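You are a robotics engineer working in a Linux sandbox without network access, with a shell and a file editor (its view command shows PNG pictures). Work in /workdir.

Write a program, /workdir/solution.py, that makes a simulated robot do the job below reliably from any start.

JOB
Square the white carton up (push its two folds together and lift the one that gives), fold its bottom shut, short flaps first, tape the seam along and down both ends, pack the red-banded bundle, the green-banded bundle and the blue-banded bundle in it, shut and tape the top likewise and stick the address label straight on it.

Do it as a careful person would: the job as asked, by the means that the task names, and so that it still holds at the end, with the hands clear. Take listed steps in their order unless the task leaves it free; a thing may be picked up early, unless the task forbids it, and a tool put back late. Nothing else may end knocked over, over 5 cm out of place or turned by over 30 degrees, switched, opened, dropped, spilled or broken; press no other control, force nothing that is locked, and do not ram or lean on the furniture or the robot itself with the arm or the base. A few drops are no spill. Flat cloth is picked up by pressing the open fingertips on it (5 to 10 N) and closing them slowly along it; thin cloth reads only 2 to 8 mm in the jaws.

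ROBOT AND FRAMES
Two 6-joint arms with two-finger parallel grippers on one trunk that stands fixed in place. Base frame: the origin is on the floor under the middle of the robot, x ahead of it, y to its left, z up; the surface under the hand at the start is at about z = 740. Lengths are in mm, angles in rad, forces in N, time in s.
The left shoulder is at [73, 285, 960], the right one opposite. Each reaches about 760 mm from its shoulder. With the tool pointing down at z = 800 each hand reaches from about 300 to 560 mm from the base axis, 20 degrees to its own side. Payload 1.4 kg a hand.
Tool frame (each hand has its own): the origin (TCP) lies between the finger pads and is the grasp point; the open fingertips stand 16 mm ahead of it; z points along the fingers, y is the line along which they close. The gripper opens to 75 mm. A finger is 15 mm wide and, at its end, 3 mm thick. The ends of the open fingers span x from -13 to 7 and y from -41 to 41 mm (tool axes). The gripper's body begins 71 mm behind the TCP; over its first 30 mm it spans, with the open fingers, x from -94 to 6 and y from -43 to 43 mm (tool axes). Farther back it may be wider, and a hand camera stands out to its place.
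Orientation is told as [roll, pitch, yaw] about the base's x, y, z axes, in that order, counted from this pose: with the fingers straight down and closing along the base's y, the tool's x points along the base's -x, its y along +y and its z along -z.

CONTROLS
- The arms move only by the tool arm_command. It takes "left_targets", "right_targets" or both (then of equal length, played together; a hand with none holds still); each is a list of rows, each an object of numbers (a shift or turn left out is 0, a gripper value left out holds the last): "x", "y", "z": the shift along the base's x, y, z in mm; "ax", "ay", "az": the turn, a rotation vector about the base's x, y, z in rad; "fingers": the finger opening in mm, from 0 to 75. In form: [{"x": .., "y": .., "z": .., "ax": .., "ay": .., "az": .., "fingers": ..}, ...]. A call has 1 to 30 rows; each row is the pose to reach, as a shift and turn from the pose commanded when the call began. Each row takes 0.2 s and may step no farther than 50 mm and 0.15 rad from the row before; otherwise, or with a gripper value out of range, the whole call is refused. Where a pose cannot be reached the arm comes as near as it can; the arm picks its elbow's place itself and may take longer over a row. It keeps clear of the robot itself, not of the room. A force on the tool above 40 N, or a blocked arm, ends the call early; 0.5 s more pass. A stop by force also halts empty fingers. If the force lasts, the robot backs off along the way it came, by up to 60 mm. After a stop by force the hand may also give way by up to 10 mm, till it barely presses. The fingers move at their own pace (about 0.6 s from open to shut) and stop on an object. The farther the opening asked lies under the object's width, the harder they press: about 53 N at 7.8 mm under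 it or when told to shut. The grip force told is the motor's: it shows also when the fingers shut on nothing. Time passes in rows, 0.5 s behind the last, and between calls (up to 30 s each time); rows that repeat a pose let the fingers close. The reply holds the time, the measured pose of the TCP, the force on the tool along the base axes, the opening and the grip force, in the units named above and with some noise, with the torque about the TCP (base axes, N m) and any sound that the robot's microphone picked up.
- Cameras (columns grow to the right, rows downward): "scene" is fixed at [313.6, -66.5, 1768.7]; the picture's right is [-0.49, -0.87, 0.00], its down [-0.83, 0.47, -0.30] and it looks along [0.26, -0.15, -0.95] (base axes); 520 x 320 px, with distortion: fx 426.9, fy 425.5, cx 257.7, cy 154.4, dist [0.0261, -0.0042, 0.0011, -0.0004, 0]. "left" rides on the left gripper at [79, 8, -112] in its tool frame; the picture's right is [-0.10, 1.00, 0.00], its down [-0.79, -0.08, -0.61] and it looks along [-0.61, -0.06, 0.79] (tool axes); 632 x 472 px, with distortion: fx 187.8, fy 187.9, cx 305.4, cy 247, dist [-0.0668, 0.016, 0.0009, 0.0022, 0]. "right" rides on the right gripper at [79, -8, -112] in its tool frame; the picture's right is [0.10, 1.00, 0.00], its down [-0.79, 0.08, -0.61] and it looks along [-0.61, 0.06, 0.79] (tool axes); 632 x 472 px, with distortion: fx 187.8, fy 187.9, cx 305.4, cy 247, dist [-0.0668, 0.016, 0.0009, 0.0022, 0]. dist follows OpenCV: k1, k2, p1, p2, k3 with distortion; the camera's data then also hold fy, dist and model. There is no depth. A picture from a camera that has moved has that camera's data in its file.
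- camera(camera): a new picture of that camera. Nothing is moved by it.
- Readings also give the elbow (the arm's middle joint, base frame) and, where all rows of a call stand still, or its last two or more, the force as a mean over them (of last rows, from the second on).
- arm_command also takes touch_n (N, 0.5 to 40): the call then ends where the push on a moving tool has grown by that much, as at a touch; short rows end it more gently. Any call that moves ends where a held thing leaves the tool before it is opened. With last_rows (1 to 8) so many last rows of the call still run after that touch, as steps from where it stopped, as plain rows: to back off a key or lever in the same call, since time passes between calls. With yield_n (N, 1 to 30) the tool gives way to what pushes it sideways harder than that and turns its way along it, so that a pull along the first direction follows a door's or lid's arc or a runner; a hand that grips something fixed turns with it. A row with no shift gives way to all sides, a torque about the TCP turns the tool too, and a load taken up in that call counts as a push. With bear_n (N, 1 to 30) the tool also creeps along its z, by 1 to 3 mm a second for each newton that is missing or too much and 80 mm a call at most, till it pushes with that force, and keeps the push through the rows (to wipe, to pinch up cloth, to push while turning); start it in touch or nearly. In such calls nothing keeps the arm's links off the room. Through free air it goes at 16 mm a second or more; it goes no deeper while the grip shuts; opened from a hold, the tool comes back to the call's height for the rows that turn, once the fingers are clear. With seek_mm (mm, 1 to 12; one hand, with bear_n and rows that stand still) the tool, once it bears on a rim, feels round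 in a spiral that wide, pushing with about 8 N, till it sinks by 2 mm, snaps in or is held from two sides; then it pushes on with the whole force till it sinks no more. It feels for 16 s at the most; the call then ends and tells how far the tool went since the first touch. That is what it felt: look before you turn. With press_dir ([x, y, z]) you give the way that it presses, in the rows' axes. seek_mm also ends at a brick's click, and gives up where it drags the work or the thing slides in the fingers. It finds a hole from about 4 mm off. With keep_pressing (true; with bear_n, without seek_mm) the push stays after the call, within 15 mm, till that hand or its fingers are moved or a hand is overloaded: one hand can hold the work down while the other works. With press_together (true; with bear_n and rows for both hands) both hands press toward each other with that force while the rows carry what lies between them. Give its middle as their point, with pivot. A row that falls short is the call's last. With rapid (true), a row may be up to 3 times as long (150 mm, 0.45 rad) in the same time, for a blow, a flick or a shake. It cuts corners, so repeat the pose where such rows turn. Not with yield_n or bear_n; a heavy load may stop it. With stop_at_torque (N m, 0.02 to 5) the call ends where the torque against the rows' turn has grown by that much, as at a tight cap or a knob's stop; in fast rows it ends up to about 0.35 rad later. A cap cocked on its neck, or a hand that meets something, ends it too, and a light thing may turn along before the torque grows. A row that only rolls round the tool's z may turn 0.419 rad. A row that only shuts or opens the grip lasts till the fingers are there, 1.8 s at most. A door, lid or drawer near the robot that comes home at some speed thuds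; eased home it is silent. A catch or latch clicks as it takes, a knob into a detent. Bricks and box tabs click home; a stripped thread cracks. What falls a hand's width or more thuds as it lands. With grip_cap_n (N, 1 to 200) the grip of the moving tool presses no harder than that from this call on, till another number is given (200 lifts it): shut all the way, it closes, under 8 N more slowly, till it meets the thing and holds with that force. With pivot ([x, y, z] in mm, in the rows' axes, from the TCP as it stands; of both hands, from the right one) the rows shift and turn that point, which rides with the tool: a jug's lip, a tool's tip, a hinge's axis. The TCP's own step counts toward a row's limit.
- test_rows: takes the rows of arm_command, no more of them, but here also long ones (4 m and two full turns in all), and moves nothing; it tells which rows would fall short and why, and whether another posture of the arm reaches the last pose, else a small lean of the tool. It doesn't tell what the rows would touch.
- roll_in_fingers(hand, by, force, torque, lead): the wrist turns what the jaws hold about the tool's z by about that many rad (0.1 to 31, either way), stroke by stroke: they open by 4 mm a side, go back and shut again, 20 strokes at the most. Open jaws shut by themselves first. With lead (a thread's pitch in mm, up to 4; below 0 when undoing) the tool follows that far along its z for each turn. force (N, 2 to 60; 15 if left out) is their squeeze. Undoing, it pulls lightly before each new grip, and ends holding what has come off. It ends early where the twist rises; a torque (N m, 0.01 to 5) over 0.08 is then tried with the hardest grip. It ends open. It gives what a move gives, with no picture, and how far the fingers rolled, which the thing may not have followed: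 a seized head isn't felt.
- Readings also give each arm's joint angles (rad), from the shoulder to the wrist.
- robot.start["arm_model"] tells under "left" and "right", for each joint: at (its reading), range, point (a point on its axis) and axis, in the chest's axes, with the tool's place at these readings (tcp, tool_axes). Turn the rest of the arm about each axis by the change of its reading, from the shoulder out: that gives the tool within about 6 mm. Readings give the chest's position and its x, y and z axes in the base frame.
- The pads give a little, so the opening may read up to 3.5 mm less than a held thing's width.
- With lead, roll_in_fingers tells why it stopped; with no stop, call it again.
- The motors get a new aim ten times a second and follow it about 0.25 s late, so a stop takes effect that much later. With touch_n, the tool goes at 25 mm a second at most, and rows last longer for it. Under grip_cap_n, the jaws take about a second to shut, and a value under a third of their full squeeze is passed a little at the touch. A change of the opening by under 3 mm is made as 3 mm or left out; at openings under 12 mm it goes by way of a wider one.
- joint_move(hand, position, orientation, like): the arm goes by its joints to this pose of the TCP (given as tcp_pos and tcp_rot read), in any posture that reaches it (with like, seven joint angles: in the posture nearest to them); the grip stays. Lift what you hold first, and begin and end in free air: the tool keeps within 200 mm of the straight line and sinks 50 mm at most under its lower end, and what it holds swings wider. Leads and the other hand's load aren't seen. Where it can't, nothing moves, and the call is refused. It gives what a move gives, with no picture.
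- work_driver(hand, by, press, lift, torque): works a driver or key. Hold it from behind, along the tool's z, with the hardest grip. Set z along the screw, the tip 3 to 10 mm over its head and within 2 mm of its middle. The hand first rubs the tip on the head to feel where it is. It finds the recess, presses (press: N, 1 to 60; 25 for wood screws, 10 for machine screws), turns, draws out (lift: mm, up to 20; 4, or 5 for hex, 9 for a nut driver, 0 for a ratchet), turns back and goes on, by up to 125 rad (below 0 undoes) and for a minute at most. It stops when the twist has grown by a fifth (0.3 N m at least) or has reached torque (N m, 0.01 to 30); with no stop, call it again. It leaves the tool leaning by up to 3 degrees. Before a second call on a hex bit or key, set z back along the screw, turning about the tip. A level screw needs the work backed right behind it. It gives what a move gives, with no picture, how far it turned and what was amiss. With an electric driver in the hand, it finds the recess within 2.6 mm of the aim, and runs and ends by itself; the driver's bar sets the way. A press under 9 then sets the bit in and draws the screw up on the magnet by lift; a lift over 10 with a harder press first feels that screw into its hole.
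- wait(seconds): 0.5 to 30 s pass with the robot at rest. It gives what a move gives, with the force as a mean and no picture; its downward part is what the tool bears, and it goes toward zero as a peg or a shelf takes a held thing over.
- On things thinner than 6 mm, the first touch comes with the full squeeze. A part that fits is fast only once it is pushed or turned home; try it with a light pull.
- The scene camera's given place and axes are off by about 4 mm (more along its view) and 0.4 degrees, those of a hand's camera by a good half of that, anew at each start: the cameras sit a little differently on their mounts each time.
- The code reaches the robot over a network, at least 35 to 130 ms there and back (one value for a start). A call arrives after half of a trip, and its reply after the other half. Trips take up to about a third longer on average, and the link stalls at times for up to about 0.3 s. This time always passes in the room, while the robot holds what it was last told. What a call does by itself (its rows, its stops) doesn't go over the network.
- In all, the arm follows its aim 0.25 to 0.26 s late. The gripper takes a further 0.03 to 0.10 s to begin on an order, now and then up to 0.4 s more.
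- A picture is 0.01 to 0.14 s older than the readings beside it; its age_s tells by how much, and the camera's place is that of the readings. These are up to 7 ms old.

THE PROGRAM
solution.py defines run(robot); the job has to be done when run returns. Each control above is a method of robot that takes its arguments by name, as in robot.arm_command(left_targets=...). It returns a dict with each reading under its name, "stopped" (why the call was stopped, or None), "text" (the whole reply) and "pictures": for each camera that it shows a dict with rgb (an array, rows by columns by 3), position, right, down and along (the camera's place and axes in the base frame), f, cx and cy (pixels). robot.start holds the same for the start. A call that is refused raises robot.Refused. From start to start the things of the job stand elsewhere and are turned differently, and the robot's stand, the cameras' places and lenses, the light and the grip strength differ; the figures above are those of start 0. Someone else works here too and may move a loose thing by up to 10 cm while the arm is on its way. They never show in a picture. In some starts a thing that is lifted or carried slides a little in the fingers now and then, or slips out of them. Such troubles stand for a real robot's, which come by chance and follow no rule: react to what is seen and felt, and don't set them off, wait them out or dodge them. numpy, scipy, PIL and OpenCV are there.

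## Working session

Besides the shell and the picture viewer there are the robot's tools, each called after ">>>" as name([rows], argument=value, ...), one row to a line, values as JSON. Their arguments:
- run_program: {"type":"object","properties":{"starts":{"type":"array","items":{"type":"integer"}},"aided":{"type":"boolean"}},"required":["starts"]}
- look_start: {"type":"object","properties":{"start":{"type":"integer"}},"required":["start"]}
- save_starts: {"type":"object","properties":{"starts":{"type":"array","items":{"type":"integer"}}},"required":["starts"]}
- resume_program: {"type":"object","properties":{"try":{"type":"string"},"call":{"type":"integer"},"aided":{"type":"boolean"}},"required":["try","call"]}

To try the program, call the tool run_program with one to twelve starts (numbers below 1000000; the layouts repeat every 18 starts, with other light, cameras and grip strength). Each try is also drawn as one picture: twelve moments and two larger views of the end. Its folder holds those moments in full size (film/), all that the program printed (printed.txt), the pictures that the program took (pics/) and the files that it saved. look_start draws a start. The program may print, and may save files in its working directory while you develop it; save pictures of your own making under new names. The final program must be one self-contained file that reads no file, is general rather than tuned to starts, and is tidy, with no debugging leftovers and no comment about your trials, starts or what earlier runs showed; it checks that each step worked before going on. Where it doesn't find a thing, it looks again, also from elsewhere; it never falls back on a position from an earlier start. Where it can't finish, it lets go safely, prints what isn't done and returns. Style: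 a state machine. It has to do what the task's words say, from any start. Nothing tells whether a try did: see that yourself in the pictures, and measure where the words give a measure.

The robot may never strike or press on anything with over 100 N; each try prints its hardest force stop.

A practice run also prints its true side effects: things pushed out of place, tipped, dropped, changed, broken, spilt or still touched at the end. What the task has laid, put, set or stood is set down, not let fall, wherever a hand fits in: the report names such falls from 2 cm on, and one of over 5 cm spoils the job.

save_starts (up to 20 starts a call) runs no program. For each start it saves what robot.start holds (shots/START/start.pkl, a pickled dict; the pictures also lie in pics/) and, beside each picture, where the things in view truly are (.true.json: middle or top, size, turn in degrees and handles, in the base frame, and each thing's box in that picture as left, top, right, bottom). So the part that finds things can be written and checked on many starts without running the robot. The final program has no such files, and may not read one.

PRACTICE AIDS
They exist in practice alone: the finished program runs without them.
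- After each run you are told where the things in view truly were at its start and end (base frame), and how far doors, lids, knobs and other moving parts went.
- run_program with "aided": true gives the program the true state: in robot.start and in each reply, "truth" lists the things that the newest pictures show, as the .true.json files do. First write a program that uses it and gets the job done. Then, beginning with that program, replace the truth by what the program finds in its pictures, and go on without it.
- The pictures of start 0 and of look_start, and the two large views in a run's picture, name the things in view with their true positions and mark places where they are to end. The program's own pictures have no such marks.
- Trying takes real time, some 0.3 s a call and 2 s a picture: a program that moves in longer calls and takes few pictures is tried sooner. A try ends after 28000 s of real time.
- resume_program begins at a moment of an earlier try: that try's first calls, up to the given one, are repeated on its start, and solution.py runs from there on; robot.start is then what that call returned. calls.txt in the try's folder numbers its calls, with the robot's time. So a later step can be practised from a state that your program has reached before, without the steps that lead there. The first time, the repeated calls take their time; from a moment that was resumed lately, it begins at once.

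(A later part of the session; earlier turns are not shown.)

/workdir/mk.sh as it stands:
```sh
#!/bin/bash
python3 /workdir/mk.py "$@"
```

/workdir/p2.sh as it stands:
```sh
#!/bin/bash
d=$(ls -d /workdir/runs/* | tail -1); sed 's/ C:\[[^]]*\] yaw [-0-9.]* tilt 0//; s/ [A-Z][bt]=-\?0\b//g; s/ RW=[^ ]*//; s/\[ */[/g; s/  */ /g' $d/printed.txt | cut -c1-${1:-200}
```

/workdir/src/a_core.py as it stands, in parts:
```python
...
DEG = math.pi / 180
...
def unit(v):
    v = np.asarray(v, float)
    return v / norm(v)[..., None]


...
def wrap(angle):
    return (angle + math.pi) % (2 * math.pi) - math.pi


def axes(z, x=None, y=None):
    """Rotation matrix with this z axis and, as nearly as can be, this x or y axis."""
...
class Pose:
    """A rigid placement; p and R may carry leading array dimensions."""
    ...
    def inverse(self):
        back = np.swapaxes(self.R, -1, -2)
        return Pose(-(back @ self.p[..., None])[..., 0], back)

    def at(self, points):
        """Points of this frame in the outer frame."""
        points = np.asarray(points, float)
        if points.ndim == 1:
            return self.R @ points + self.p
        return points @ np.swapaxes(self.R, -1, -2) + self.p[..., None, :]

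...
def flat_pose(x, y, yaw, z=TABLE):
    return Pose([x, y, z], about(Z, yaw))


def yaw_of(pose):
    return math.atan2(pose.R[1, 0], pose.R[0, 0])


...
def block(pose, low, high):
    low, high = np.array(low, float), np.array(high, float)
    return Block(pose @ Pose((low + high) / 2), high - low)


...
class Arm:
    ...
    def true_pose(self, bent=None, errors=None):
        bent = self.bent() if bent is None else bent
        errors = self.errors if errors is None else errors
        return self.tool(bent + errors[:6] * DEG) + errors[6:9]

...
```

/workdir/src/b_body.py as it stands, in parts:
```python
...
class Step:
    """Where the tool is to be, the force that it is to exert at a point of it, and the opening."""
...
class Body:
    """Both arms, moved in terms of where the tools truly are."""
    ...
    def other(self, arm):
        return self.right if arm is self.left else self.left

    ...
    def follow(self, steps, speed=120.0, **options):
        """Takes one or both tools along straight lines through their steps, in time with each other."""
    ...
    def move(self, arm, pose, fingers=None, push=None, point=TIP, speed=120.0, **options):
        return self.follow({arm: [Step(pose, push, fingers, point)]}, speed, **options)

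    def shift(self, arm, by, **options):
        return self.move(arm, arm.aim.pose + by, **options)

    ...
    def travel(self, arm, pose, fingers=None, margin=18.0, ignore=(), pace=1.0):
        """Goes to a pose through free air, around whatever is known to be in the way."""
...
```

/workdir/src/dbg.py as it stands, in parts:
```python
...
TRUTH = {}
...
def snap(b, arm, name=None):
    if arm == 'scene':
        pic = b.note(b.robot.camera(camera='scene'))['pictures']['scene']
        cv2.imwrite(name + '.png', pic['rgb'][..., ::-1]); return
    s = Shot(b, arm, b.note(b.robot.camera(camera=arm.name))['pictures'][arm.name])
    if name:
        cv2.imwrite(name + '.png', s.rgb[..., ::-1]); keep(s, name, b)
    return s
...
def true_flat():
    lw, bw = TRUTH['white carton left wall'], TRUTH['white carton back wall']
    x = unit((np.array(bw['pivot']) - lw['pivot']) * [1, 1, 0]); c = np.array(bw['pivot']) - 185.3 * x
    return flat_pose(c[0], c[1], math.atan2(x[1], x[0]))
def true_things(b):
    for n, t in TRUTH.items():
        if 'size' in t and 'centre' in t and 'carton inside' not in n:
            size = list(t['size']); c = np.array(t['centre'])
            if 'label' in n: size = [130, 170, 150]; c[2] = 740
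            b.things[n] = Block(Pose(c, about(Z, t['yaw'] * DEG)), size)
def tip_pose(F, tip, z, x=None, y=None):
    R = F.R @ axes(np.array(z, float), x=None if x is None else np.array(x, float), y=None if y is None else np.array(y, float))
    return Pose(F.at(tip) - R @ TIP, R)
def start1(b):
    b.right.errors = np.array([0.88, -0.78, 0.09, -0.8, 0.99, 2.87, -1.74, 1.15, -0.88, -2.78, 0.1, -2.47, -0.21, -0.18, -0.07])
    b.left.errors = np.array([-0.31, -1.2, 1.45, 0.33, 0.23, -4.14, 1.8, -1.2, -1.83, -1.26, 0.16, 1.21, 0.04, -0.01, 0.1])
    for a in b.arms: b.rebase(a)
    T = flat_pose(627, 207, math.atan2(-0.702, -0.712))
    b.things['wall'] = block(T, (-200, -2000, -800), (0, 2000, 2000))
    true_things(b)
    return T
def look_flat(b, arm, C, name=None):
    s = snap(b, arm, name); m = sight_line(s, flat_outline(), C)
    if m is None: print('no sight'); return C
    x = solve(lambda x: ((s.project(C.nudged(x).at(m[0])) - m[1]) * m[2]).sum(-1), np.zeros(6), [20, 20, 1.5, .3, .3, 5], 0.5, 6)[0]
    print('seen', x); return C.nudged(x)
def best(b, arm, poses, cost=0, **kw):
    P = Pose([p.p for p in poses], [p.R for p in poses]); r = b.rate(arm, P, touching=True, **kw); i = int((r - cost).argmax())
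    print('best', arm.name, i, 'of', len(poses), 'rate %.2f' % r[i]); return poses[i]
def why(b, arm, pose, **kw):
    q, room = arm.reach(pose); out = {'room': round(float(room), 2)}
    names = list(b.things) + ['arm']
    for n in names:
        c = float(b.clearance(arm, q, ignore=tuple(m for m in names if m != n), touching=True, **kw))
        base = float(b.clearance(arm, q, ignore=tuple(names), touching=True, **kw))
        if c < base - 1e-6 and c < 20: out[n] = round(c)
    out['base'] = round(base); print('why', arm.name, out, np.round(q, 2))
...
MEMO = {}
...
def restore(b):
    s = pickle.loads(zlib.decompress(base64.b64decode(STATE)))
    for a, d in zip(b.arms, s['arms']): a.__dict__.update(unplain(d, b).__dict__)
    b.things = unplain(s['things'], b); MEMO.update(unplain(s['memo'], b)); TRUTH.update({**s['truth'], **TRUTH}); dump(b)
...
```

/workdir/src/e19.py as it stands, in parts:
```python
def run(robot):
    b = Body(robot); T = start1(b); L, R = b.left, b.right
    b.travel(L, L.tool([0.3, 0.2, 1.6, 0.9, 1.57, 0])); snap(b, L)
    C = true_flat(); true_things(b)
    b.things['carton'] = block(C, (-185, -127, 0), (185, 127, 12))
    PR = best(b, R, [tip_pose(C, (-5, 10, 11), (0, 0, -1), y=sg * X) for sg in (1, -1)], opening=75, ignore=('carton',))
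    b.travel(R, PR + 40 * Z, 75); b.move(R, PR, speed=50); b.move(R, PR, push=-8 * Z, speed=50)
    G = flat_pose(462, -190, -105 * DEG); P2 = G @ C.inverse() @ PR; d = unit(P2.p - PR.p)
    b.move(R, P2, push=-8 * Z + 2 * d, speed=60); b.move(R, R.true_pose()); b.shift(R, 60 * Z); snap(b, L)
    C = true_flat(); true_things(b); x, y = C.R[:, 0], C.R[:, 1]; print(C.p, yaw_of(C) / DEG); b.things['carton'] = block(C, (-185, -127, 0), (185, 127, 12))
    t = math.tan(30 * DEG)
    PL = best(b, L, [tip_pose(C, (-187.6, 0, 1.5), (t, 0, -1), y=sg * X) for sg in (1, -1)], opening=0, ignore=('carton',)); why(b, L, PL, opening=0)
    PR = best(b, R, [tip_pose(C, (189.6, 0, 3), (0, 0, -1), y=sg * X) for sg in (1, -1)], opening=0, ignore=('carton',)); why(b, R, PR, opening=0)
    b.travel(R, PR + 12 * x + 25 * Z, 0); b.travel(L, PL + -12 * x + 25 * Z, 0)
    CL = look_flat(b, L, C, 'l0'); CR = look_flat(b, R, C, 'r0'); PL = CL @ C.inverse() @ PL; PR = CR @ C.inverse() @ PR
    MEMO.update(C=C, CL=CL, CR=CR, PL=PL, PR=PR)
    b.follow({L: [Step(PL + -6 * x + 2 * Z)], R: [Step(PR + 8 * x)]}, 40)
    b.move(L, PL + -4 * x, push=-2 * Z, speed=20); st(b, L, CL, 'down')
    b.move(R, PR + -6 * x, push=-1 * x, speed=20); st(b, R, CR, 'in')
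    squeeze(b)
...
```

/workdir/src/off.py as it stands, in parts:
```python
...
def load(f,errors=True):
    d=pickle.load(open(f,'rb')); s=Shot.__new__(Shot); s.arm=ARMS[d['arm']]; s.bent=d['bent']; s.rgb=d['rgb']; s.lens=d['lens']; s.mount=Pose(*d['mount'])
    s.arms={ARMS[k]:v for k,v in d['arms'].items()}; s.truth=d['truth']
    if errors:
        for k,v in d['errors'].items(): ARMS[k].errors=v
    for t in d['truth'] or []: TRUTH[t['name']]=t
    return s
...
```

View /workdir/start0/pics/000_scene.png

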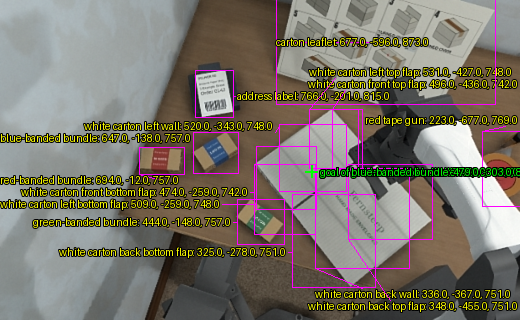

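```bash
cd /workdir; cat mk.py dry.py src/off.py lg.py show.py; python3 - <<'E'
import json
d=json.load(open('shots/1/pics/000_scene.true.json')) if __import__('os').path.exists('shots/1/pics/000_scene.true.json') else None
import glob
print(glob.glob('shots/1/pics/*'))
for t in (d if isinstance(d,list) else d.get('things',d)): print(t)
E
```

```text
"""mk.py eN.py [RUN CALL]: builds solution.py, with the state of an earlier run at a call"""
import sys,glob,pickle,zlib,base64,py_compile,os
os.chdir('/workdir/src'); a=sys.argv[1:]
s=''.join(open(f).read() for f in sorted(glob.glob('[a-d]_*.py'))+['dbg.py',a[0]])
if len(a)>1:
    d=sorted(glob.glob(f'/workdir/runs/{a[1]}*'))[-1]; n=int(a[2]); best=None; s+=f'\nBASE = {n}\n'
    if os.path.exists(d+'/state.pkl'):
        f=open(d+'/state.pkl','rb')
        while True:
            try: k,v=pickle.load(f)
            except EOFError: break
            if k<=n and not (a[1]<'021' and best and best[0]==k==n and len(a)>3): best=(k,v)
        print('state of call',best[0]); s+=f'STATE = {base64.b64encode(zlib.compress(best[1]))!r}\n'
open('../solution.py','w').write(s); py_compile.compile('../solution.py',doraise=True)
"""dry.py RUN CALL | shots/N : runs solution.py on an ideal kinematic robot, to catch slips in the code"""
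import sys,glob,pickle,os,runpy,numpy as np
from scipy.spatial.transform import Rotation as Rot
def log(d):
    out=[]; f=open(d+'/log.pkl','rb')
    while True:
        try: out.append(pickle.load(f))
        except EOFError: return out
U=np.diag([-1.,1,-1])
class Mock:
    class Refused(Exception): pass
    def __init__(s,start):
        s.start=start; s.r=dict(start); s.r['stopped']=None; s.r['text']=''; s.pics=pickle.load(open('/workdir/shots/1/start.pkl','rb'))
        s.P={h:(np.array(start[h+'_tcp_pos'],float),Rot.from_euler('xyz',start[h+'_tcp_rot']).as_matrix()@U) for h in('left','right')}
    def arm_command(s,left_targets=None,right_targets=None,**kw):
        for h,T in(('left',left_targets),('right',right_targets)):
            if not T: continue
            assert len(T)<=30; p0,R0=s.P[h]; pl,Rl=p0,R0
            for t in T:
                p=p0+[t.get(k,0) for k in 'xyz']; R=Rot.from_rotvec([t.get(k,0) for k in('ax','ay','az')]).as_matrix()@R0
                assert np.linalg.norm(p-pl)<=50 and Rot.from_matrix(R@Rl.T).magnitude()<=.15,('step',np.linalg.norm(p-pl),Rot.from_matrix(R@Rl.T).magnitude()); pl,Rl=p,R
                if 'fingers' in t: s.r[h+'_opening']=t['fingers']
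            s.P[h]=(p,R); s.r[h+'_tcp_pos']=list(p); s.r[h+'_tcp_rot']=list(Rot.from_matrix(R@U).as_euler('xyz'))
        return dict(s.r)
    def wait(s,seconds): return dict(s.r)
    def test_rows(s,**k): return dict(text='')
    def camera(s,camera):
        pic=dict(s.pics['pictures'][camera])
        if camera!='scene':
            p0=np.array(s.pics[camera+'_tcp_pos']); R0=Rot.from_euler('xyz',s.pics[camera+'_tcp_rot']).as_matrix()@U; p,R=s.P[camera]
            pic['position']=p+R@R0.T@(pic['position']-p0)
            for k in('right','down','along'): pic[k]=R@R0.T@pic[k]
        return {**s.r,'pictures':{camera:pic}}
if __name__=='__main__':
    a=sys.argv[1]
    if a.startswith('shots'):
        import json
        st=pickle.load(open(a+'/start.pkl','rb')); st['truth']=[t for f in glob.glob(a+'/pics/*.true.json') for t in json.load(open(f))['things']]
    else:
        d=sorted(glob.glob(f'/workdir/runs/{a}*'))[-1]; L=log(d); n=int(sys.argv[2]); st={}; T={}
        for l in L[:n+1]:
            st.update(l); T.update({t['name']:t for t in l.get('truth') or []})
        st['truth']=list(T.values())
    os.makedirs('/tmp/dry',exist_ok=True); os.chdir('/tmp/dry'); os.system('rm -f /tmp/dry/*')
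    runpy.run_path('/workdir/solution.py')['run'](Mock(st))
# offline helpers
import glob,os,sys
exec(''.join(open(f).read() for f in sorted(glob.glob('/workdir/src/[a-d]_*.py')))+open('/workdir/src/dbg.py').read())
ARMS={'left':Arm('left'),'right':Arm('right')}
def load(f,errors=True):
    d=pickle.load(open(f,'rb')); s=Shot.__new__(Shot); s.arm=ARMS[d['arm']]; s.bent=d['bent']; s.rgb=d['rgb']; s.lens=d['lens']; s.mount=Pose(*d['mount'])
    s.arms={ARMS[k]:v for k,v in d['arms'].items()}; s.truth=d['truth']
    if errors:
        for k,v in d['errors'].items(): ARMS[k].errors=v
    for t in d['truth'] or []: TRUTH[t['name']]=t
    return s
def save(n,im): cv2.imwrite(n,np.ascontiguousarray(im[...,::-1]))
def tile(ims,c):
    h=max(i.shape[0] for i in ims); w=max(i.shape[1] for i in ims)
    W=np.zeros((h*((len(ims)+c-1)//c),w*c,3),np.uint8)
    for k,i in enumerate(ims): W[k//c*h:k//c*h+i.shape[0],k%c*w:k%c*w+i.shape[1]]=i if i.ndim==3 else i[...,None]
    return W
def last(): return sorted(glob.glob('/workdir/runs/*'))[-1]
import sys,glob,pickle
d=sorted(glob.glob('/workdir/runs/'+(sys.argv[1] if sys.argv[1]!='-' else '')+'*'))[-1]
f=open(d+'/log.pkl','rb'); L=[]
while True:
    try: L.append(pickle.load(f))
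    except EOFError: break
for a in sys.argv[2:]:
    l=L[int(a)]; print(a, [k for k in l if not k.startswith(('left_','right_','chest'))]); print('\n'.join(x[:420] for x in l['text'].split('\n') if not x.startswith(('left_','right_','chest','t:'))))
import sys,glob,os; sys.path.insert(0,'/workdir/dev')
from vw import *
# usage: show.py run|- names... [-c x0,y0,x1,y1] [-s scale] [-n cols]
a=sys.argv[1:]; opt={'-c':None,'-s':'1','-n':'2','-o':'a'}
for k in opt:
    if k in a: i=a.index(k); opt[k]=a[i+1]; del a[i:i+2]
d=sorted(glob.glob('/workdir/runs/*'))[-1] if a[0]=='-' else sorted(glob.glob(f'/workdir/runs/{a[0]}*'))[-1]
ims=[]
for n in a[1:]:
  fs=sorted(glob.glob(f'{d}/{n}.png')) or sorted(glob.glob(f'{d}/pics/{n}*.png'))
  for f in fs:
    im=cv2.imread(f)[...,::-1]
    hand=im.shape[:2]==(472,632)
    if opt['-c']: x0,y0,x1,y1=map(int,opt['-c'].split(',')); im=im[y0:y1,x0:x1]
    if hand: im=im[::-1,::-1]
    s=float(opt['-s']); im=cv2.resize(im,None,fx=s,fy=s,interpolation=cv2.INTER_CUBIC if s>1 else cv2.INTER_AREA).copy()
    cv2.putText(im,os.path.basename(f)[:-4],(3,14),0,0.5,(255,255,0),1)
    ims.append(im)
save(f'/workdir/v/{opt["-o"]}.png',tile(ims,int(opt['-n'])))
['shots/1/pics/000_scene.png', 'shots/1/pics/000_left.json', 'shots/1/pics/000_left.png', 'shots/1/pics/000_scene.json', 'shots/1/pics/000_scene.true.json', 'shots/1/pics/000_right.true.json', 'shots/1/pics/000_right.png', 'shots/1/pics/000_left.true.json', 'shots/1/pics/000_right.json']
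{'name': 'red-banded bundle', 'centre': [689.0, 39.0, 757.0], 'size': [98.0, 55.0, 34.0], 'yaw': 144.0, 'tilt': 0, 'foot_top_z': [740.0, 774.0], 'box': [160, 178, 192, 215]}
{'name': 'white carton inside', 'top': [359.0, -190.0, 818.0], 'size': [208.0, 138.0], 'yaw': -107.0}
{'name': 'green-banded bundle', 'centre': [497.0, -15.0, 757.0], 'size': [98.0, 55.0, 34.0], 'yaw': 33.0, 'tilt': 0, 'foot_top_z': [740.0, 774.0], 'box': [224, 193, 258, 216]}
{'name': 'blue-banded bundle', 'centre': [592.0, -75.0, 757.0], 'size': [98.0, 55.0, 34.0], 'yaw': -135.0, 'tilt': 0, 'foot_top_z': [740.0, 774.0], 'box': [203, 162, 239, 190]}
{'name': 'address label', 'centre': [763.0, -82.0, 815.0], 'size': [76.0, 114.0, 0.0], 'yaw': -155.0, 'tilt': 0, 'foot_top_z': [814.0, 816.0], 'box': [156, 130, 182, 166]}
{'name': 'white carton left bottom flap', 'centre': [331.0, -145.0, 748.0], 'handles': [[296.0, -159.0, 749.0]], 'moves': 'turns', 'axis': [-0.29, -0.96, 0.03], 'pivot': [368.0, -156.0, 748.0], 'now': 0.0, 'shut_open': [90.0, 0.0], 'box': [282, 165, 329, 212]}
{'name': 'white carton front bottom flap', 'centre': [317.0, -177.0, 742.0], 'handles': [[299.0, -134.0, 742.0]], 'moves': 'turns', 'axis': [0.29, 0.96, 0.0], 'pivot': [354.0, -188.0, 742.0], 'now': 0.0, 'shut_open': [90.0, 0.0], 'box': [286, 164, 331, 214]}
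{'name': 'white carton left wall', 'centre': [412.0, -169.0, 748.0], 'moves': 'turns', 'axis': [-0.96, 0.29, 0.0], 'pivot': [391.0, -241.0, 749.0], 'now': 2.0, 'shut_open': [90.0, 0.0], 'box': [259, 146, 311, 200]}
{'name': 'white carton back bottom flap', 'centre': [274.0, -321.0, 751.0], 'handles': [[235.0, -346.0, 751.0]], 'moves': 'turns', 'axis': [-0.29, -0.96, 0.0], 'pivot': [311.0, -332.0, 751.0], 'now': 0.0, 'shut_open': [90.0, 0.0], 'box': [314, 130, 371, 179]}
{'name': 'white carton back wall', 'centre': [359.0, -346.0, 751.0], 'moves': 'turns', 'axis': [-0.96, 0.29, 0.0], 'pivot': [328.0, -452.0, 749.0], 'now': 178.0, 'shut_open': [90.0, 0.0], 'box': [288, 140, 321, 165]}
{'name': 'white carton left top flap', 'centre': [494.0, -193.0, 748.0], 'handles': [[522.0, -202.0, 748.0]], 'moves': 'turns', 'axis': [0.29, 0.96, -0.03], 'pivot': [457.0, -182.0, 748.0], 'now': 0.0, 'shut_open': [90.0, 0.0], 'box': [241, 132, 288, 179]}
{'name': 'white carton front top flap', 'centre': [487.0, -228.0, 742.0], 'handles': [[516.0, -237.0, 742.0]], 'moves': 'turns', 'axis': [-0.29, -0.96, 0.0], 'pivot': [451.0, -217.0, 742.0], 'now': 0.0, 'shut_open': [90.0, 0.0], 'box': [240, 130, 288, 176]}
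{'name': 'white carton back top flap', 'centre': [444.0, -372.0, 751.0], 'handles': [[473.0, -380.0, 751.0]], 'moves': 'turns', 'axis': [0.29, 0.96, 0.0], 'pivot': [408.0, -361.0, 751.0], 'now': 0.0, 'shut_open': [90.0, 0.0], 'box': [270, 85, 323, 144]}
{'name': 'red tape gun', 'centre': [199.0, -571.0, 769.0], 'size': [307.0, 125.0, 58.0], 'yaw': -15.0, 'tilt': 0, 'foot_top_z': [740.0, 798.0], 'handles': [[104.0, -564.0, 769.0]], 'box': [358, 47, 415, 93]}
{'name': 'carton leaflet', 'centre': [647.0, -493.0, 873.0], 'size': [420.0, 193.0, 265.0], 'yaw': -129.0, 'tilt': 0, 'foot_top_z': [740.0, 1005.0], 'box': [180, -12, 325, 111]}
```

```bash
cd /workdir; python3 - <<'E'
s=open('src/e19.py').read()
s=s.replace("G = flat_pose(462, -190, -105 * DEG)","G = flat_pose(425, -150, -95 * DEG)")
s=s.replace("PL = best(b, L, [tip_pose(C, (-187.6, 0, 1.5), (t, 0, -1), y=sg * X) for sg in (1, -1)], opening=0, ignore=('carton',))",
"O = [(l, sg) for l in (0, .1, .2, .3) for sg in (1, -1)]\n    PL = best(b, L, [tip_pose(C, (-187.6, 0, 1.5 + 5 * l), (t, l, -1), y=sg * X) for l, sg in O], cost=np.array([2 * l for l, _ in O]), opening=0, ignore=('carton',))")
open('src/e19.py','w').write(s)
E
cat > /tmp/t.py <<'E'
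exec(open('/workdir/src/off.py').read())
class B: pass
import pickle
st=pickle.load(open('/workdir/shots/1/start.pkl','rb'))
class Rb: start=st
b=Body(Rb()); start1(b); L,R=b.left,b.right
t=math.tan(30*DEG)
for G in [(425,-150,-95),(430,-160,-90),(440,-150,-100),(450,-130,-100),(420,-120,-100)]:
    C=flat_pose(G[0],G[1],G[2]*DEG)
    print(G,'corner w:',[round(float((C.at([x,y,0])[:2])@[.707,-.707])) for x in(-185,185) for y in(-127,127)])
    for l in (0,.15,.3): why(b,L,tip_pose(C,(-187.6,0,2.5),(t,l,-1),y=-X),opening=0)
    for sg in (1,-1): why(b,R,tip_pose(C,(189.6,0,3),(0,0,-1),y=sg*X),opening=0)
E
cd /tmp && python3 /tmp/t.py
```

```text
(425, -150, -95) corner w: [190, 385, 428, 623]
why left {'room': 0.9, 'base': 25} [0.4 1.  1.4 0.6 1.1 0.4]
why left {'room': 1.09, 'base': 25} [0.4 0.9 1.6 0.4 1.1 0.4]
why left {'room': 1.15, 'base': 24} [0.4 0.8 1.8 0.1 1.2 0.4]
why right {'room': -1.05, 'base': 27} [-0.1  0.5  2.2  0.5  1.6  3.1]
why right {'room': 0.85, 'base': 27} [-0.1  0.8  1.7  0.7  1.6 -0.1]
(430, -160, -90) corner w: [197, 376, 458, 638]
why left {'room': 1.03, 'base': 25} [0.4 0.9 1.5 0.5 1.1 0.5]
why left {'room': 1.13, 'base': 25} [0.4 0.8 1.7 0.2 1.2 0.5]
why left {'room': 1.18, 'base': 24} [0.5 0.8 1.9 0.  1.2 0.5]
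why right {'room': -0.93, 'base': 27} [-0.2  0.6  2.1  0.5  1.6  2.9]
why right {'room': 0.79, 'base': 27} [-0.1  0.8  1.6  0.7  1.6 -0.2]
(440, -150, -100) corner w: [207, 415, 419, 627]
why left {'room': 0.55, 'base': 25} [0.4 1.2 1.  0.8 1.1 0.3]
why left {'room': 0.84, 'base': 25} [0.4 1.  1.3 0.6 1.1 0.3]
why left {'room': 1.06, 'base': 24} [0.4 0.9 1.5 0.3 1.1 0.3]
why right {'room': -1.06, 'base': 27} [-0.1  0.5  2.2  0.5  1.6 -3.1]
why right {'room': 0.86, 'base': 27} [-0.1  0.8  1.7  0.7  1.6  0. ]
(450, -130, -100) corner w: [200, 408, 412, 620]
why left {'room': 0.5, 'base': 25} [0.3 1.2 1.  0.9 1.1 0.2]
why left {'room': 0.81, 'base': 25} [0.3 1.  1.3 0.6 1.1 0.2]
why left {'room': 1.04, 'base': 24} [0.3 0.9 1.5 0.3 1.1 0.3]
why right {'room': -0.99, 'base': 27} [-0.1  0.5  2.1  0.5  1.6 -3. ]
why right {'room': 0.84, 'base': 27} [-0.1  0.8  1.7  0.7  1.6  0.1]
(420, -120, -100) corner w: [172, 380, 384, 592]
why left {'room': 0.78, 'base': 25} [0.3 1.1 1.2 0.7 1.1 0.2]
why left {'room': 1.03, 'base': 25} [0.3 0.9 1.5 0.5 1.1 0.2]
why left {'room': 1.08, 'base': 24} [0.3 0.8 1.7 0.2 1.1 0.3]
why right {'room': -0.96, 'base': 27} [-0.   0.5  2.3  0.4  1.6 -3. ]
why right {'room': 0.92, 'base': 27} [-0.1  0.7  1.9  0.6  1.6  0.1]
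```

```bash
cd /workdir; sed -i 's/G = flat_pose(425, -150, -95 \* DEG)/G = flat_pose(440, -160, -106 * DEG)/' src/e19.py; ./mk.sh e19.py && python3 dry.py 013 30 2>&1 | cut -c1-150 | grep -v '^\[' | head -20
```

```text
best right 1 of 2 rate 1.00
best left 0 of 8 rate -5.14
why left {'room': -0.77, 'green-banded bundle': -2, 'base': 24} [0.3 1.6 0.2 1.5 1.1 2.8]
best right 1 of 2 rate 1.00
why right {'room': 0.74, 'base': 27} [-0.   0.4  2.3  0.4  1.6  0.6]
Traceback (most recent call last):
  File "/workdir/dry.py", line 45, in <module>
    runpy.run_path('/workdir/solution.py')['run'](Mock(st))
    ~~~~~~~~~~~~~~~~~~~~~~~~~~~~~~~~~~~~~~~~~~~~~^^^^^^^^^^
  File "/workdir/solution.py", line 770, in run
    b.travel(R, PR + 12 * x + 25 * Z, 0); b.travel(L, PL + -12 * x + 25 * Z, 0)
                                          ~~~~~~~~^^^^^^^^^^^^^^^^^^^^^^^^^^^^^
  File "/workdir/solution.py", line 461, in travel
    raise Failed(f'the {arm.name} arm cannot reach {np.round(pose.p)}')
<run_path>.Failed: the left arm cannot reach [552.  41. 780.]
```

>>> resume_program(try="013_start1", call=30, aided=true)

```text
start 1: the program crashed; ended at 61 s after 10 calls; force stops 0; side effects: none; picture: runs/026_start1/film.png
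truly, at the start (base frame, mm): red-banded bundle middle [689.0, 39.0, 757.0], turned 144.0 degrees; white carton inside top [359.0, -190.0, 818.0], turned -107.0 degrees; green-banded bundle middle [497.0, -15.0, 757.0], turned 33.0 degrees; blue-banded bundle middle [592.0, -75.0, 757.0], turned -135.0 degrees; address label middle [763.0, -82.0, 815.0], turned -155.0 degrees; white carton left bottom flap middle [331.0, -145.0, 748.0], turned to 0.0 degrees (shut 90.0, open 0.0); white carton front bottom flap middle [317.0, -177.0, 742.0], turned to 0.0 degrees (shut 90.0, open 0.0); white carton left wall middle [412.0, -169.0, 748.0], turned to 2.0 degrees (shut 90.0, open 0.0); white carton back bottom flap middle [274.0, -321.0, 751.0], turned to 0.0 degrees (shut 90.0, open 0.0); white carton back wall middle [359.0, -346.0, 751.0], turned to 178.0 degrees (shut 90.0, open 0.0); white carton left top flap middle [494.0, -193.0, 748.0], turned to 0.0 degrees (shut 90.0, open 0.0); white carton front top flap middle [487.0, -228.0, 742.0], turned to 0.0 degrees (shut 90.0, open 0.0); white carton back top flap middle [444.0, -372.0, 751.0], turned to 0.0 degrees (shut 90.0, open 0.0); red tape gun middle [199.0, -571.0, 769.0], turned -15.0 degrees; carton leaflet middle [647.0, -493.0, 873.0], turned -129.0 degrees
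truly, at the end (base frame, mm): white carton middle [466.0, -88.0, 742.0], turned -115.0 degrees; red-banded bundle middle [703.0, 54.0, 757.0], turned 141.0 degrees; white carton inside top [425.0, -69.0, 818.0], turned -115.0 degrees; green-banded bundle middle [547.0, 78.0, 757.0], turned 51.0 degrees; blue-banded bundle middle [647.0, 1.0, 757.0], turned -129.0 degrees; address label middle [763.0, -82.0, 815.0], turned -155.0 degrees; white carton right wall middle [388.0, -256.0, 744.0], turned to 2.0 degrees (shut 90.0, open 0.0); white carton back wall middle [403.0, -224.0, 751.0], turned to 178.0 degrees (shut 90.0, open 0.0); white carton right bottom flap middle [311.0, -220.0, 744.0], turned to -0.1 degrees (shut 90.0, open 0.0); white carton back top flap middle [483.0, -261.0, 751.0], turned to 0.2 degrees (shut 90.0, open 0.0); white carton back bottom flap middle [322.0, -187.0, 751.0], turned to 0.2 degrees (shut 90.0, open 0.0); red tape gun middle [199.0, -571.0, 769.0], turned -15.0 degrees; white carton front top flap middle [546.0, -125.0, 742.0], turned to 0.1 degrees (shut 90.0, open 0.0); white carton front bottom flap middle [385.0, -51.0, 742.0], turned to 0.0 degrees (shut 90.0, open 0.0); white carton left wall middle [480.0, -56.0, 748.0], turned to 2.0 degrees (shut 90.0, open 0.0); white carton left bottom flap middle [403.0, -20.0, 748.0], turned to 0.1 degrees (shut 90.0, open 0.0)
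truly, parts that move: white carton left bottom flap turns from 90 (shut) to 0 (open) degrees: 0 at the start, 0 to 0.1 on the way, 0.1 at the end; white carton front bottom flap turns from 90 (shut) to 0 (open) degrees: 0 at the start, 0 to 0 on the way, 0 at the end; white carton left wall turns from 90 (shut) to 0 (open) degrees: 2 at the start, 2 to 2 on the way, 2 at the end; white carton back bottom flap turns from 90 (shut) to 0 (open) degrees: 0 at the start, 0 to 0.2 on the way, 0.2 at the end; white carton back wall turns from 90 (shut) to 0 (open) degrees: 178 at the start, 178 to 178 on the way, 178 at the end; white carton left top flap turns from 90 (shut) to 0 (open) degrees: 0 at the start, 0 to 0.1 on the way, 0.1 at the end; white carton front top flap turns from 90 (shut) to 0 (open) degrees: 0 at the start, 0 to 0.1 on the way, 0.1 at the end; white carton back top flap turns from 90 (shut) to 0 (open) degrees: 0 at the start, 0 to 0.2 on the way, 0.2 at the end
best right 1 of 2 rate 1.00
[ 434.1 -156.   740. ] -114.93842765545722
best left 5 of 8 rate 0.32
why left {'room': 0.07, 'green-banded bundle': 6, 'base': 25} [0.4 1.4 0.5 1.  1.  0. ]
best right 1 of 2 rate 1.00
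why right {'room': 0.99, 'base': 27} [-0.2  0.6  2.   0.5  1.6  0.2]
Traceback (most recent call last):
  File "solution.py", line 770, in run
    b.travel(R, PR + 12 * x + 25 * Z, 0); b.travel(L, PL + -12 * x + 25 * Z, 0)
                                          ~~~~~~~~^^^^^^^^^^^^^^^^^^^^^^^^^^^^^
  File "solution.py", line 461, in travel
    raise Failed(f'the {arm.name} arm cannot reach {np.round(pose.p)}')
<run_path>.Failed: the left arm cannot reach [519.  33. 781.]
```

```bash
cd /workdir; cat > src/e20.py <<'E'
def drag(b, arm, G, over=1.25):
    C = true_flat()
    P = best(b, arm, [tip_pose(C, (-5, 10, 11), (0, 0, -1), y=sg * X) for sg in (1, -1)], opening=75, ignore=('carton',))
    b.travel(arm, P + 30 * Z, 75, ignore=('carton',)); b.move(arm, P, speed=50); b.move(arm, P, push=-8 * Z, speed=50)
    G = flat_pose(G.p[0], G.p[1], yaw_of(C) + over * wrap(yaw_of(G) - yaw_of(C)) + np.sign(wrap(yaw_of(G) - yaw_of(C))) * 4 * DEG)
    P2 = G @ C.inverse() @ P; d = unit(P2.p - P.p)
    b.move(arm, P2, push=-8 * Z + 2 * d, speed=60); b.move(arm, arm.true_pose()); b.shift(arm, 60 * Z); snap(b, b.other(arm))
def run(robot):
    b = Body(robot); restore(b); L, R = b.left, b.right
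    drag(b, R, flat_pose(438, -172, -102 * DEG))
    C = true_flat(); true_things(b); x, y = C.R[:, 0], C.R[:, 1]; print(C.p, yaw_of(C) / DEG); b.things['carton'] = block(C, (-185, -127, 0), (185, 127, 12))
    t = math.tan(30 * DEG)
    O = [(l, sg) for l in (0, .1, .2, .3) for sg in (1, -1)]
    PL = best(b, L, [tip_pose(C, (-187.6, 0, 1.5 + 5 * l), (t, l, -1), y=sg * X) for l, sg in O], cost=np.array([l for l, _ in O]), opening=0, ignore=('carton',)); why(b, L, PL, opening=0)
    PR = best(b, R, [tip_pose(C, (189.6, 0, 3), (0, 0, -1), y=sg * X) for sg in (1, -1)], opening=0, ignore=('carton',)); why(b, R, PR, opening=0)
    b.travel(R, PR + 12 * x + 25 * Z, 0); b.travel(L, PL + -10 * x + 18 * Z, 0)
    CL = look_flat(b, L, C, 'l0'); CR = look_flat(b, R, C, 'r0'); PL = CL @ C.inverse() @ PL; PR = CR @ C.inverse() @ PR
    MEMO.update(C=C, CL=CL, CR=CR, PL=PL, PR=PR)
    b.follow({L: [Step(PL + -6 * x + 2 * Z)], R: [Step(PR + 8 * x)]}, 40)
    b.move(L, PL + -4 * x, push=-2 * Z, speed=20); st(b, L, CL, 'down')
    b.move(R, PR + -6 * x, push=-1 * x, speed=20); st(b, R, CR, 'in')
    squeeze(b)
def squeeze(b):
    L, R = b.left, b.right; CL, CR = MEMO['CL'], MEMO['CR']; x = CL.R[:, 0]
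    PL, PR = L.true_pose(), R.true_pose()
    for F, up in ((5, 0), (10, 0), (10, 3), (10, 6), (14, 6), (14, 12), (18, 12), (18, 20)):
        b.follow({L: [Step(PL, F * x - 2 * Z)], R: [Step(PR + up * Z, -F * x + 0.5 * Z)]}, 30); st(b, L, CL, f'{F},{up}', keys=()); st(b, R, CR); print(TRUTH['white carton left wall']['now'])
        if TRUTH['white carton left wall']['now'] > 8: break
    snap(b, L, 'l1'); snap(b, R, 'r1'); print(' ' * 2500)
E
cat runs/026_start1/calls.txt | tail -5 | cut -c1-150; ./mk.sh e20.py 026 40
```

```text
36 56.7 s arm_command
37 57.7 s arm_command
38 58.9 s arm_command
39 59.0 s camera
40 61.0 s arm_command
state of call 10
```

>>> resume_program(try="026_start1", call=40, aided=true)

```text
start 1: the program ran to its end; ended at 90 s after 24 calls; force stops 0; side effects: order carton left is still touched; order carton back is still touched; bundle green is still touched; picture: runs/027_start1/film.png
truly, at the start (base frame, mm): red-banded bundle middle [689.0, 39.0, 757.0], turned 144.0 degrees; white carton inside top [359.0, -190.0, 818.0], turned -107.0 degrees; green-banded bundle middle [497.0, -15.0, 757.0], turned 33.0 degrees; blue-banded bundle middle [592.0, -75.0, 757.0], turned -135.0 degrees; address label middle [763.0, -82.0, 815.0], turned -155.0 degrees; white carton left bottom flap middle [331.0, -145.0, 748.0], turned to 0.0 degrees (shut 90.0, open 0.0); white carton front bottom flap middle [317.0, -177.0, 742.0], turned to 0.0 degrees (shut 90.0, open 0.0); white carton left wall middle [412.0, -169.0, 748.0], turned to 2.0 degrees (shut 90.0, open 0.0); white carton back bottom flap middle [274.0, -321.0, 751.0], turned to 0.0 degrees (shut 90.0, open 0.0); white carton back wall middle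 [359.0, -346.0, 751.0], turned to 178.0 degrees (shut 90.0, open 0.0); white carton left top flap middle [494.0, -193.0, 748.0], turned to 0.0 degrees (shut 90.0, open 0.0); white carton front top flap middle [487.0, -228.0, 742.0], turned to 0.0 degrees (shut 90.0, open 0.0); white carton back top flap middle [444.0, -372.0, 751.0], turned to 0.0 degrees (shut 90.0, open 0.0); red tape gun middle [199.0, -571.0, 769.0], turned -15.0 degrees; carton leaflet middle [647.0, -493.0, 873.0], turned -129.0 degrees
truly, at the end (base frame, mm): white carton middle [465.0, -95.0, 748.0], turned -109.0 degrees; red-banded bundle middle [706.0, 57.0, 757.0], turned 141.0 degrees; white carton inside top [423.0, -77.0, 824.0], turned -109.0 degrees; green-banded bundle middle [548.0, 79.0, 757.0], turned 52.0 degrees; blue-banded bundle middle [649.0, 5.0, 757.0], turned -129.0 degrees; address label middle [763.0, -82.0, 815.0], turned -155.0 degrees; white carton right wall middle [406.0, -270.0, 760.0], turned to 2.0 degrees (shut 90.0, open 0.0); white carton left wall middle [476.0, -62.0, 753.0], turned to 2.0 degrees (shut 90.0, open 0.0); white carton back wall middle [417.0, -236.0, 765.0], turned to 178.0 degrees (shut 90.0, open 0.0); white carton left bottom flap middle [396.0, -34.0, 752.0], turned to 0.1 degrees (shut 90.0, open 0.0); white carton right bottom flap middle [325.0, -243.0, 759.0], turned to -0.0 degrees (shut 90.0, open 0.0); white carton left top flap middle [557.0, -89.0, 754.0], turned to 0.1 degrees (shut 90.0, open 0.0); white carton back top flap middle [501.0, -265.0, 766.0], turned to 0.2 degrees (shut 90.0, open 0.0); white carton front bottom flap middle [381.0, -67.0, 747.0], turned to 0.0 degrees (shut 90.0, open 0.0); white carton back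 bottom flap middle [333.0, -208.0, 764.0], turned to 0.2 degrees (shut 90.0, open 0.0); white carton front top flap middle [549.0, -123.0, 749.0], turned to 0.1 degrees (shut 90.0, open 0.0)
truly, parts that move: white carton left bottom flap turns from 90 (shut) to 0 (open) degrees: 0 at the start, 0 to 0.1 on the way, 0.1 at the end; white carton front bottom flap turns from 90 (shut) to 0 (open) degrees: 0 at the start, 0 to 0.1 on the way, 0 at the end; white carton left wall turns from 90 (shut) to 0 (open) degrees: 2 at the start, 2 to 2 on the way, 2 at the end; white carton back bottom flap turns from 90 (shut) to 0 (open) degrees: 0 at the start, 0 to 0.2 on the way, 0.2 at the end; white carton back wall turns from 90 (shut) to 0 (open) degrees: 178 at the start, 178 to 178 on the way, 178 at the end; white carton left top flap turns from 90 (shut) to 0 (open) degrees: 0 at the start, 0 to 0.1 on the way, 0.1 at the end; white carton front top flap turns from 90 (shut) to 0 (open) degrees: 0 at the start, 0 to 0.1 on the way, 0.1 at the end; white carton back top flap turns from 90 (shut) to 0 (open) degrees: 0 at the start, 0 to 0.2 on the way, 0.2 at the end
```

```bash
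cd /workdir; ./p2.sh
```

```text
best right 1 of 2 rate 1.00
[435.8 -168.3 740. ] -108.51715218045453
best left 3 of 8 rate 0.45
why left {'room': 0.21, 'green-banded bundle': 9, 'base': 25} [0.4 1.3 0.7 1. 1.1 0.2]
best right 1 of 2 rate 1.00
why right {'room': 0.93, 'base': 27} [-0.2 0.7 1.9 0.6 1.6 0.1]
seen [0.3 -3.3 -2. -0.6 -0.2 -0.4]
seen [-5.1 -1.5 0.8 -0.1 -0.1 0.4]
[53]down l [-195.3 3.2 7.2] off[-3.7 3.2 5.1] F[-0.8 1. -2.8] o0 BW=178@[377,-344,749] LW=2@[447,-135,749]
[54]in r [184.1 4. 4. ] off[0.5 4. 1. ] F[-1.5 1.2 0.1] o0 BW=178@[377,-341,749] LW=2@[448,-133,749]
[55]5,0 l [-191.2 0.6 5.6] off[4.1 -2.6 -1.8] F[4. -5.8 -1. ] o0 
[55] r [182.7 4.2 5.1] off[-1.3 0.2 1. ] F[-6.5 0.9 0.6] o0 BW=178@[379,-340,749] LW=2@[451,-132,750]
2.0
[56]10,0 l [-191.3 0.9 5.1] off[4. -2.2 -2.3] F[8.7 -0.9 -0.6] o0 
[56] r [183.4 5.2 5.3] off[-0.7 1.2 1.2] F[-7.3 -2.3 2. ] o0 BW=178@[380,-340,750] LW=2@[451,-132,751]
2.0
[57]10,3 l [-191.3 1. 5.1] off[3.9 -2.2 -2.3] F[9.3 -2.3 -0.6] o0 
[57] r [183.2 5.5 6.2] off[-0.9 1.5 -0.9] F[-9.4 -0.5 0.8] o0 BW=178@[380,-340,750] LW=2@[451,-132,751]
2.0
[58]10,6 l [-191.3 1. 5.1] off[3.9 -2.2 -2.3] F[8.1 -2.5 -0.3] o0 
[58] r [183.4 5.9 9.7] off[-0.7 1.9 -0.4] F[-9.3 -1.6 0.4] o0 BW=178@[380,-340,754] C:[464, -95, 744] yaw -109.0 tilt 1 LW=2@[451,-132,752]
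2.0
[59]14,6 l [-191.3 1.6 5.1] off[4. -1.6 -2.3] F[13.4 -2.9 -0.7] o0 
[59] r [183.4 5.5 10.3] off[-0.7 1.5 0.2] F[-13. -0.9 0.8] o0 BW=178@[380,-340,755] C:[465, -95, 745] yaw -109.0 tilt 1 LW=2@[452,-132,752]
2.0
[60]14,12 l [-191.5 1.6 4.9] off[3.8 -1.6 -2.5] F[12.1 -1.7 -1.1] o0 
[60] r [183.3 5.9 16.4] off[-0.8 1.9 0.3] F[-11.9 -3.4 1.9] o0 BW=178@[380,-340,760] C:[465, -95, 746] yaw -109.0 tilt 2 LW=2@[452,-132,755]
2.0
[61]18,12 l [-191.4 2. 5.6] off[3.8 -1.2 -1.8] F[16.2 -11.1 0.7] o0 
[61] r [183.5 7.1 17.5] off[-0.6 3.1 1.5] F[-17.7 2.4 -0.6] o0 BW=178@[381,-341,762] C:[465, -95, 746] yaw -109.0 tilt 2 LW=2@[452,-133,755]
2.0
[62]18,20 l [-191.6 1.7 5.1] off[3.7 -1.5 -2.3] F[16. -3.7 0.3] o0 
[62] r [182.8 7.7 24.1] off[-1.3 3.7 0.1] F[-17.6 0.5 0.7] o0 BW=178@[382,-341,768] C:[465, -95, 748] yaw -109.0 tilt 3 LW=2@[452,-132,758]
2.0
 
```

```bash
cd /workdir; python3 show.py - l0 l1 r0 r1 -c 220,130,400,280 -s 3 -n 2
```

```text
(no output)
```

View /workdir/v/a.png

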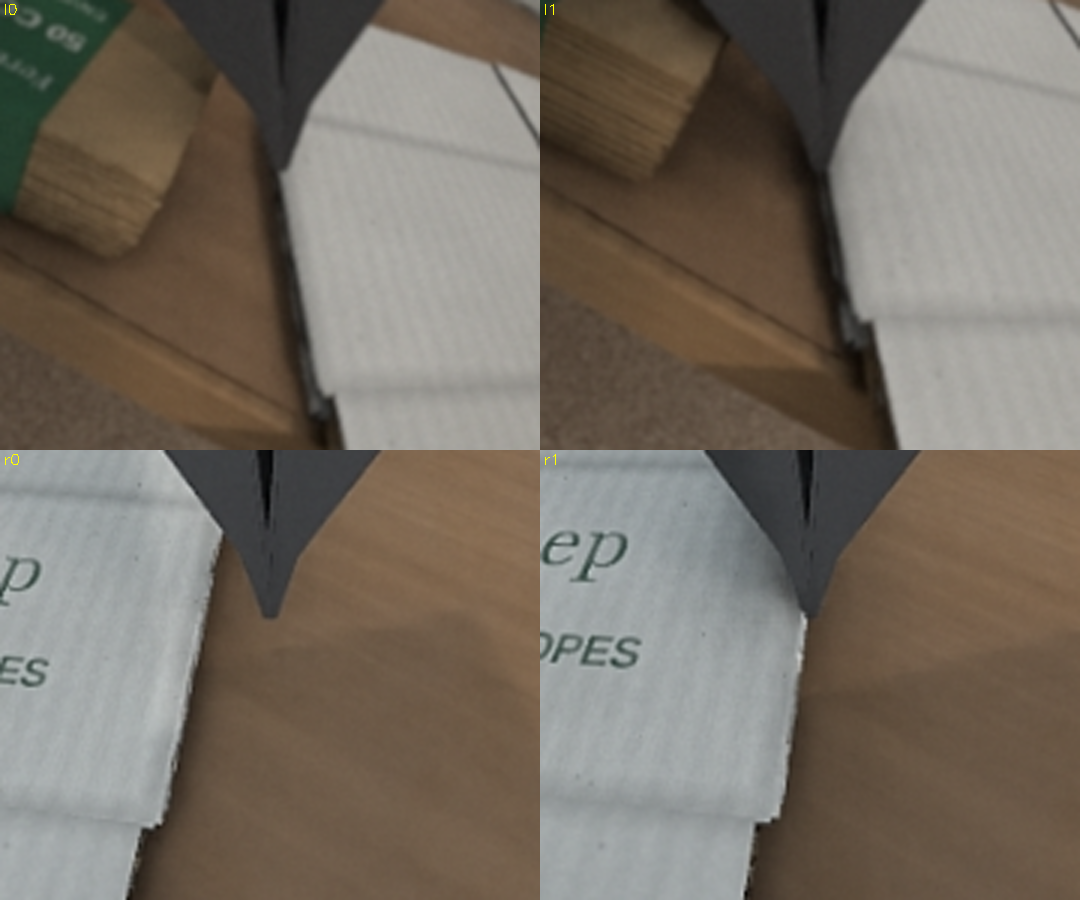

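```bash
cd /workdir; cat > src/e21.py <<'E'
EDGE = np.array([7.0, 0, 16])
def edge_pose(C, side, tilt, lean=0.0, gap=0.0):
    z = np.array([-side * math.tan(tilt), lean, -1]); R = C.R @ axes(z, x=-side * X)
    return Pose(C.at([side * (185 + gap), 0, 15 * math.sin(tilt) + 3 * abs(lean)]) - R @ EDGE, R)
def run(robot):
    b = Body(robot); restore(b); L, R = b.left, b.right
    C = true_flat(); true_things(b); x, y = C.R[:, 0], C.R[:, 1]; print(C.p, yaw_of(C) / DEG); b.things['carton'] = block(C, (-185, -127, 0), (185, 127, 12))
    O = (0, .1, .2, .3, .4)
    PL = best(b, L, [edge_pose(C, -1, 11 * DEG, l) for l in O], cost=np.array(O), opening=0, ignore=('carton', 'green')); why(b, L, PL, opening=0)
    PR = best(b, R, [edge_pose(C, 1, 34 * DEG, l) for l in O], cost=np.array(O), opening=0, ignore=('carton',)); why(b, R, PR, opening=0)
    b.travel(R, PR + 12 * x + 25 * Z, 0); b.travel(L, PL + -6 * x + 18 * Z, 0)
    CL = look_flat(b, L, C, 'l0'); CR = look_flat(b, R, C, 'r0'); PL = CL @ C.inverse() @ PL; PR = CR @ C.inverse() @ PR
    MEMO.update(C=C, CL=CL, CR=CR, PL=PL, PR=PR)
    b.follow({L: [Step(PL + -5 * x, -5 * Z)], R: [Step(PR + 6 * x, -5 * Z)]}, 25); st(b, L, CL, 'down', keys=(), point=EDGE); st(b, R, CR, point=EDGE)
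    for F, dn, up in ((6, 3, 0), (12, 3, 0), (18, 3, 0), (18, 0, 2), (18, 0, 6), (22, 0, 12), (22, 0, 24)):
        b.follow({L: [Step(PL, F * x - 3 * Z, point=EDGE)], R: [Step(PR + up * Z, -F * x - dn * Z, point=EDGE)]}, 30); st(b, L, CL, f'{F},{up}', keys=(), point=EDGE); st(b, R, CR, point=EDGE); print(TRUTH['white carton left wall']['now'])
        if up == 0 and F > 6: PL = Pose(L.true_pose().p, PL.R); PR = Pose(R.true_pose().p, PR.R)
        if TRUTH['white carton left wall']['now'] > 8: break
    snap(b, L, 'l1'); snap(b, R, 'r1'); print(' ' * 2500)
E
cat runs/027_start1/calls.txt | sed -n 40,54p | cut -c1-150; ./mk.sh e21.py 027 46; python3 dry.py 027 6 2>&1 | cut -c1-150 | grep -v '^\[' | head -20
```

```text
40 61.0 s arm_command
41 63.0 s arm_command
42 64.5 s arm_command
43 65.7 s arm_command
44 67.5 s arm_command
45 68.5 s arm_command
46 69.7 s arm_command
47 69.8 s camera
48 71.9 s arm_command
49 74.3 s arm_command
50 74.4 s camera
51 74.7 s camera
52 76.3 s arm_command
53 77.8 s arm_command
54 79.4 s arm_command
state of call 46
best left 0 of 5 rate 1.00
why left {'room': 0.31, 'green-banded bundle': 4, 'base': 25} [0.4 1.2 0.9 1.  1.4 1.8]
best right 0 of 5 rate 0.48
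why right {'room': 0.8, 'base': 10} [-0.6  0.8  2.   0.5  1.   1.2]
no sight
no sight
2.0
2.0
2.0
Traceback (most recent call last):
  File "/workdir/dry.py", line 45, in <module>
    runpy.run_path('/workdir/solution.py')['run'](Mock(st))
    ~~~~~~~~~~~~~~~~~~~~~~~~~~~~~~~~~~~~~~~~~~~~~^^^^^^^^^^
  File "/workdir/solution.py", line 771, in run
    b.follow({L: [Step(PL, F * x - 3 * Z, point=EDGE)], R: [Step(PR + up * Z, -F * x - dn * Z, point=EDGE)]}, 30); st(b, L, CL, f'{F},{up}', keys=(), 
    ~~~~~~~~^^^^^^^^^^^^^^^^^^^^^^^^^^^^^^^^^^^^^^^^^^^^^^^^^^^^^^^^^^^^^^^^^^^^^^^^^^^^^^^^^^^^^^^^^^^^^^^^^^^^^
  File "/workdir/solution.py", line 344, in follow
    (start, q0), q1 = before[arm], self.command(arm, step)
                                   ~~~~~~~~~~~~^^^^^^^^^^^
  File "/workdir/solution.py", line 307, in command
```

>>> resume_program(try="027_start1", call=46, aided=true)

```text
start 1: the program ran to its end; ended at 98 s after 14 calls; force stops 0; side effects: none; picture: runs/028_start1/film.png
truly, at the start (base frame, mm): red-banded bundle middle [689.0, 39.0, 757.0], turned 144.0 degrees; white carton inside top [359.0, -190.0, 818.0], turned -107.0 degrees; green-banded bundle middle [497.0, -15.0, 757.0], turned 33.0 degrees; blue-banded bundle middle [592.0, -75.0, 757.0], turned -135.0 degrees; address label middle [763.0, -82.0, 815.0], turned -155.0 degrees; white carton left bottom flap middle [331.0, -145.0, 748.0], turned to 0.0 degrees (shut 90.0, open 0.0); white carton front bottom flap middle [317.0, -177.0, 742.0], turned to 0.0 degrees (shut 90.0, open 0.0); white carton left wall middle [412.0, -169.0, 748.0], turned to 2.0 degrees (shut 90.0, open 0.0); white carton back bottom flap middle [274.0, -321.0, 751.0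], turned to 0.0 degrees (shut 90.0, open 0.0); white carton back wall middle [359.0, -346.0, 751.0], turned to 178.0 degrees (shut 90.0, open 0.0); white carton left top flap middle [494.0, -193.0, 748.0], turned to 0.0 degrees (shut 90.0, open 0.0); white carton front top flap middle [487.0, -228.0, 742.0], turned to 0.0 degrees (shut 90.0, open 0.0); white carton back top flap middle [444.0, -372.0, 751.0], turned to 0.0 degrees (shut 90.0, open 0.0); red tape gun middle [199.0, -571.0, 769.0], turned -15.0 degrees; carton leaflet middle [647.0, -493.0, 873.0], turned -129.0 degrees
truly, at the end (base frame, mm): red-banded bundle middle [707.0, 59.0, 757.0], turned 141.0 degrees; white carton inside top [421.0, -55.0, 818.0], turned -116.0 degrees; green-banded bundle middle [544.0, 72.0, 757.0], turned 52.0 degrees; blue-banded bundle middle [651.0, 6.0, 757.0], turned -129.0 degrees; address label middle [763.0, -82.0, 815.0], turned -155.0 degrees; white carton back wall middle [396.0, -209.0, 751.0], turned to 178.0 degrees (shut 90.0, open 0.0); white carton back bottom flap middle [316.0, -171.0, 751.0], turned to 0.2 degrees (shut 90.0, open 0.0); white carton back top flap middle [476.0, -248.0, 751.0], turned to 0.2 degrees (shut 90.0, open 0.0); white carton front bottom flap middle [381.0, -36.0, 742.0], turned to 0.1 degrees (shut 90.0, open 0.0); white carton front top flap middle [541.0, -113.0, 742.0], turned to 0.1 degrees (shut 90.0, open 0.0); white carton left wall middle [476.0, -43.0, 748.0], turned to 2.0 degrees (shut 90.0, open 0.0); white carton left bottom flap middle [400.0, -6.0, 748.0], turned to 0.1 degrees (shut 90.0, open 0.0); white carton left top flap middle [553.0, -80.0, 748.0], turned to 0.1 degrees (shut 90.0, open 0.0); red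 tape gun middle [199.0, -571.0, 769.0], turned -15.0 degrees; carton leaflet middle [647.0, -493.0, 873.0], turned -129.0 degrees; label feeder middle [774.0, -106.0, 777.0], turned -155.0 degrees
truly, parts that move: white carton left bottom flap turns from 90 (shut) to 0 (open) degrees: 0 at the start, 0 to 0.1 on the way, 0.1 at the end; white carton front bottom flap turns from 90 (shut) to 0 (open) degrees: 0 at the start, 0 to 0.1 on the way, 0.1 at the end; white carton left wall turns from 90 (shut) to 0 (open) degrees: 2 at the start, 2 to 2 on the way, 2 at the end; white carton back bottom flap turns from 90 (shut) to 0 (open) degrees: 0 at the start, 0 to 0.2 on the way, 0.2 at the end; white carton back wall turns from 90 (shut) to 0 (open) degrees: 178 at the start, 178 to 178 on the way, 178 at the end; white carton left top flap turns from 90 (shut) to 0 (open) degrees: 0 at the start, 0 to 0.1 on the way, 0.1 at the end; white carton front top flap turns from 90 (shut) to 0 (open) degrees: 0 at the start, 0 to 0.1 on the way, 0.1 at the end; white carton back top flap turns from 90 (shut) to 0 (open) degrees: 0 at the start, 0 to 0.2 on the way, 0.2 at the end
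```

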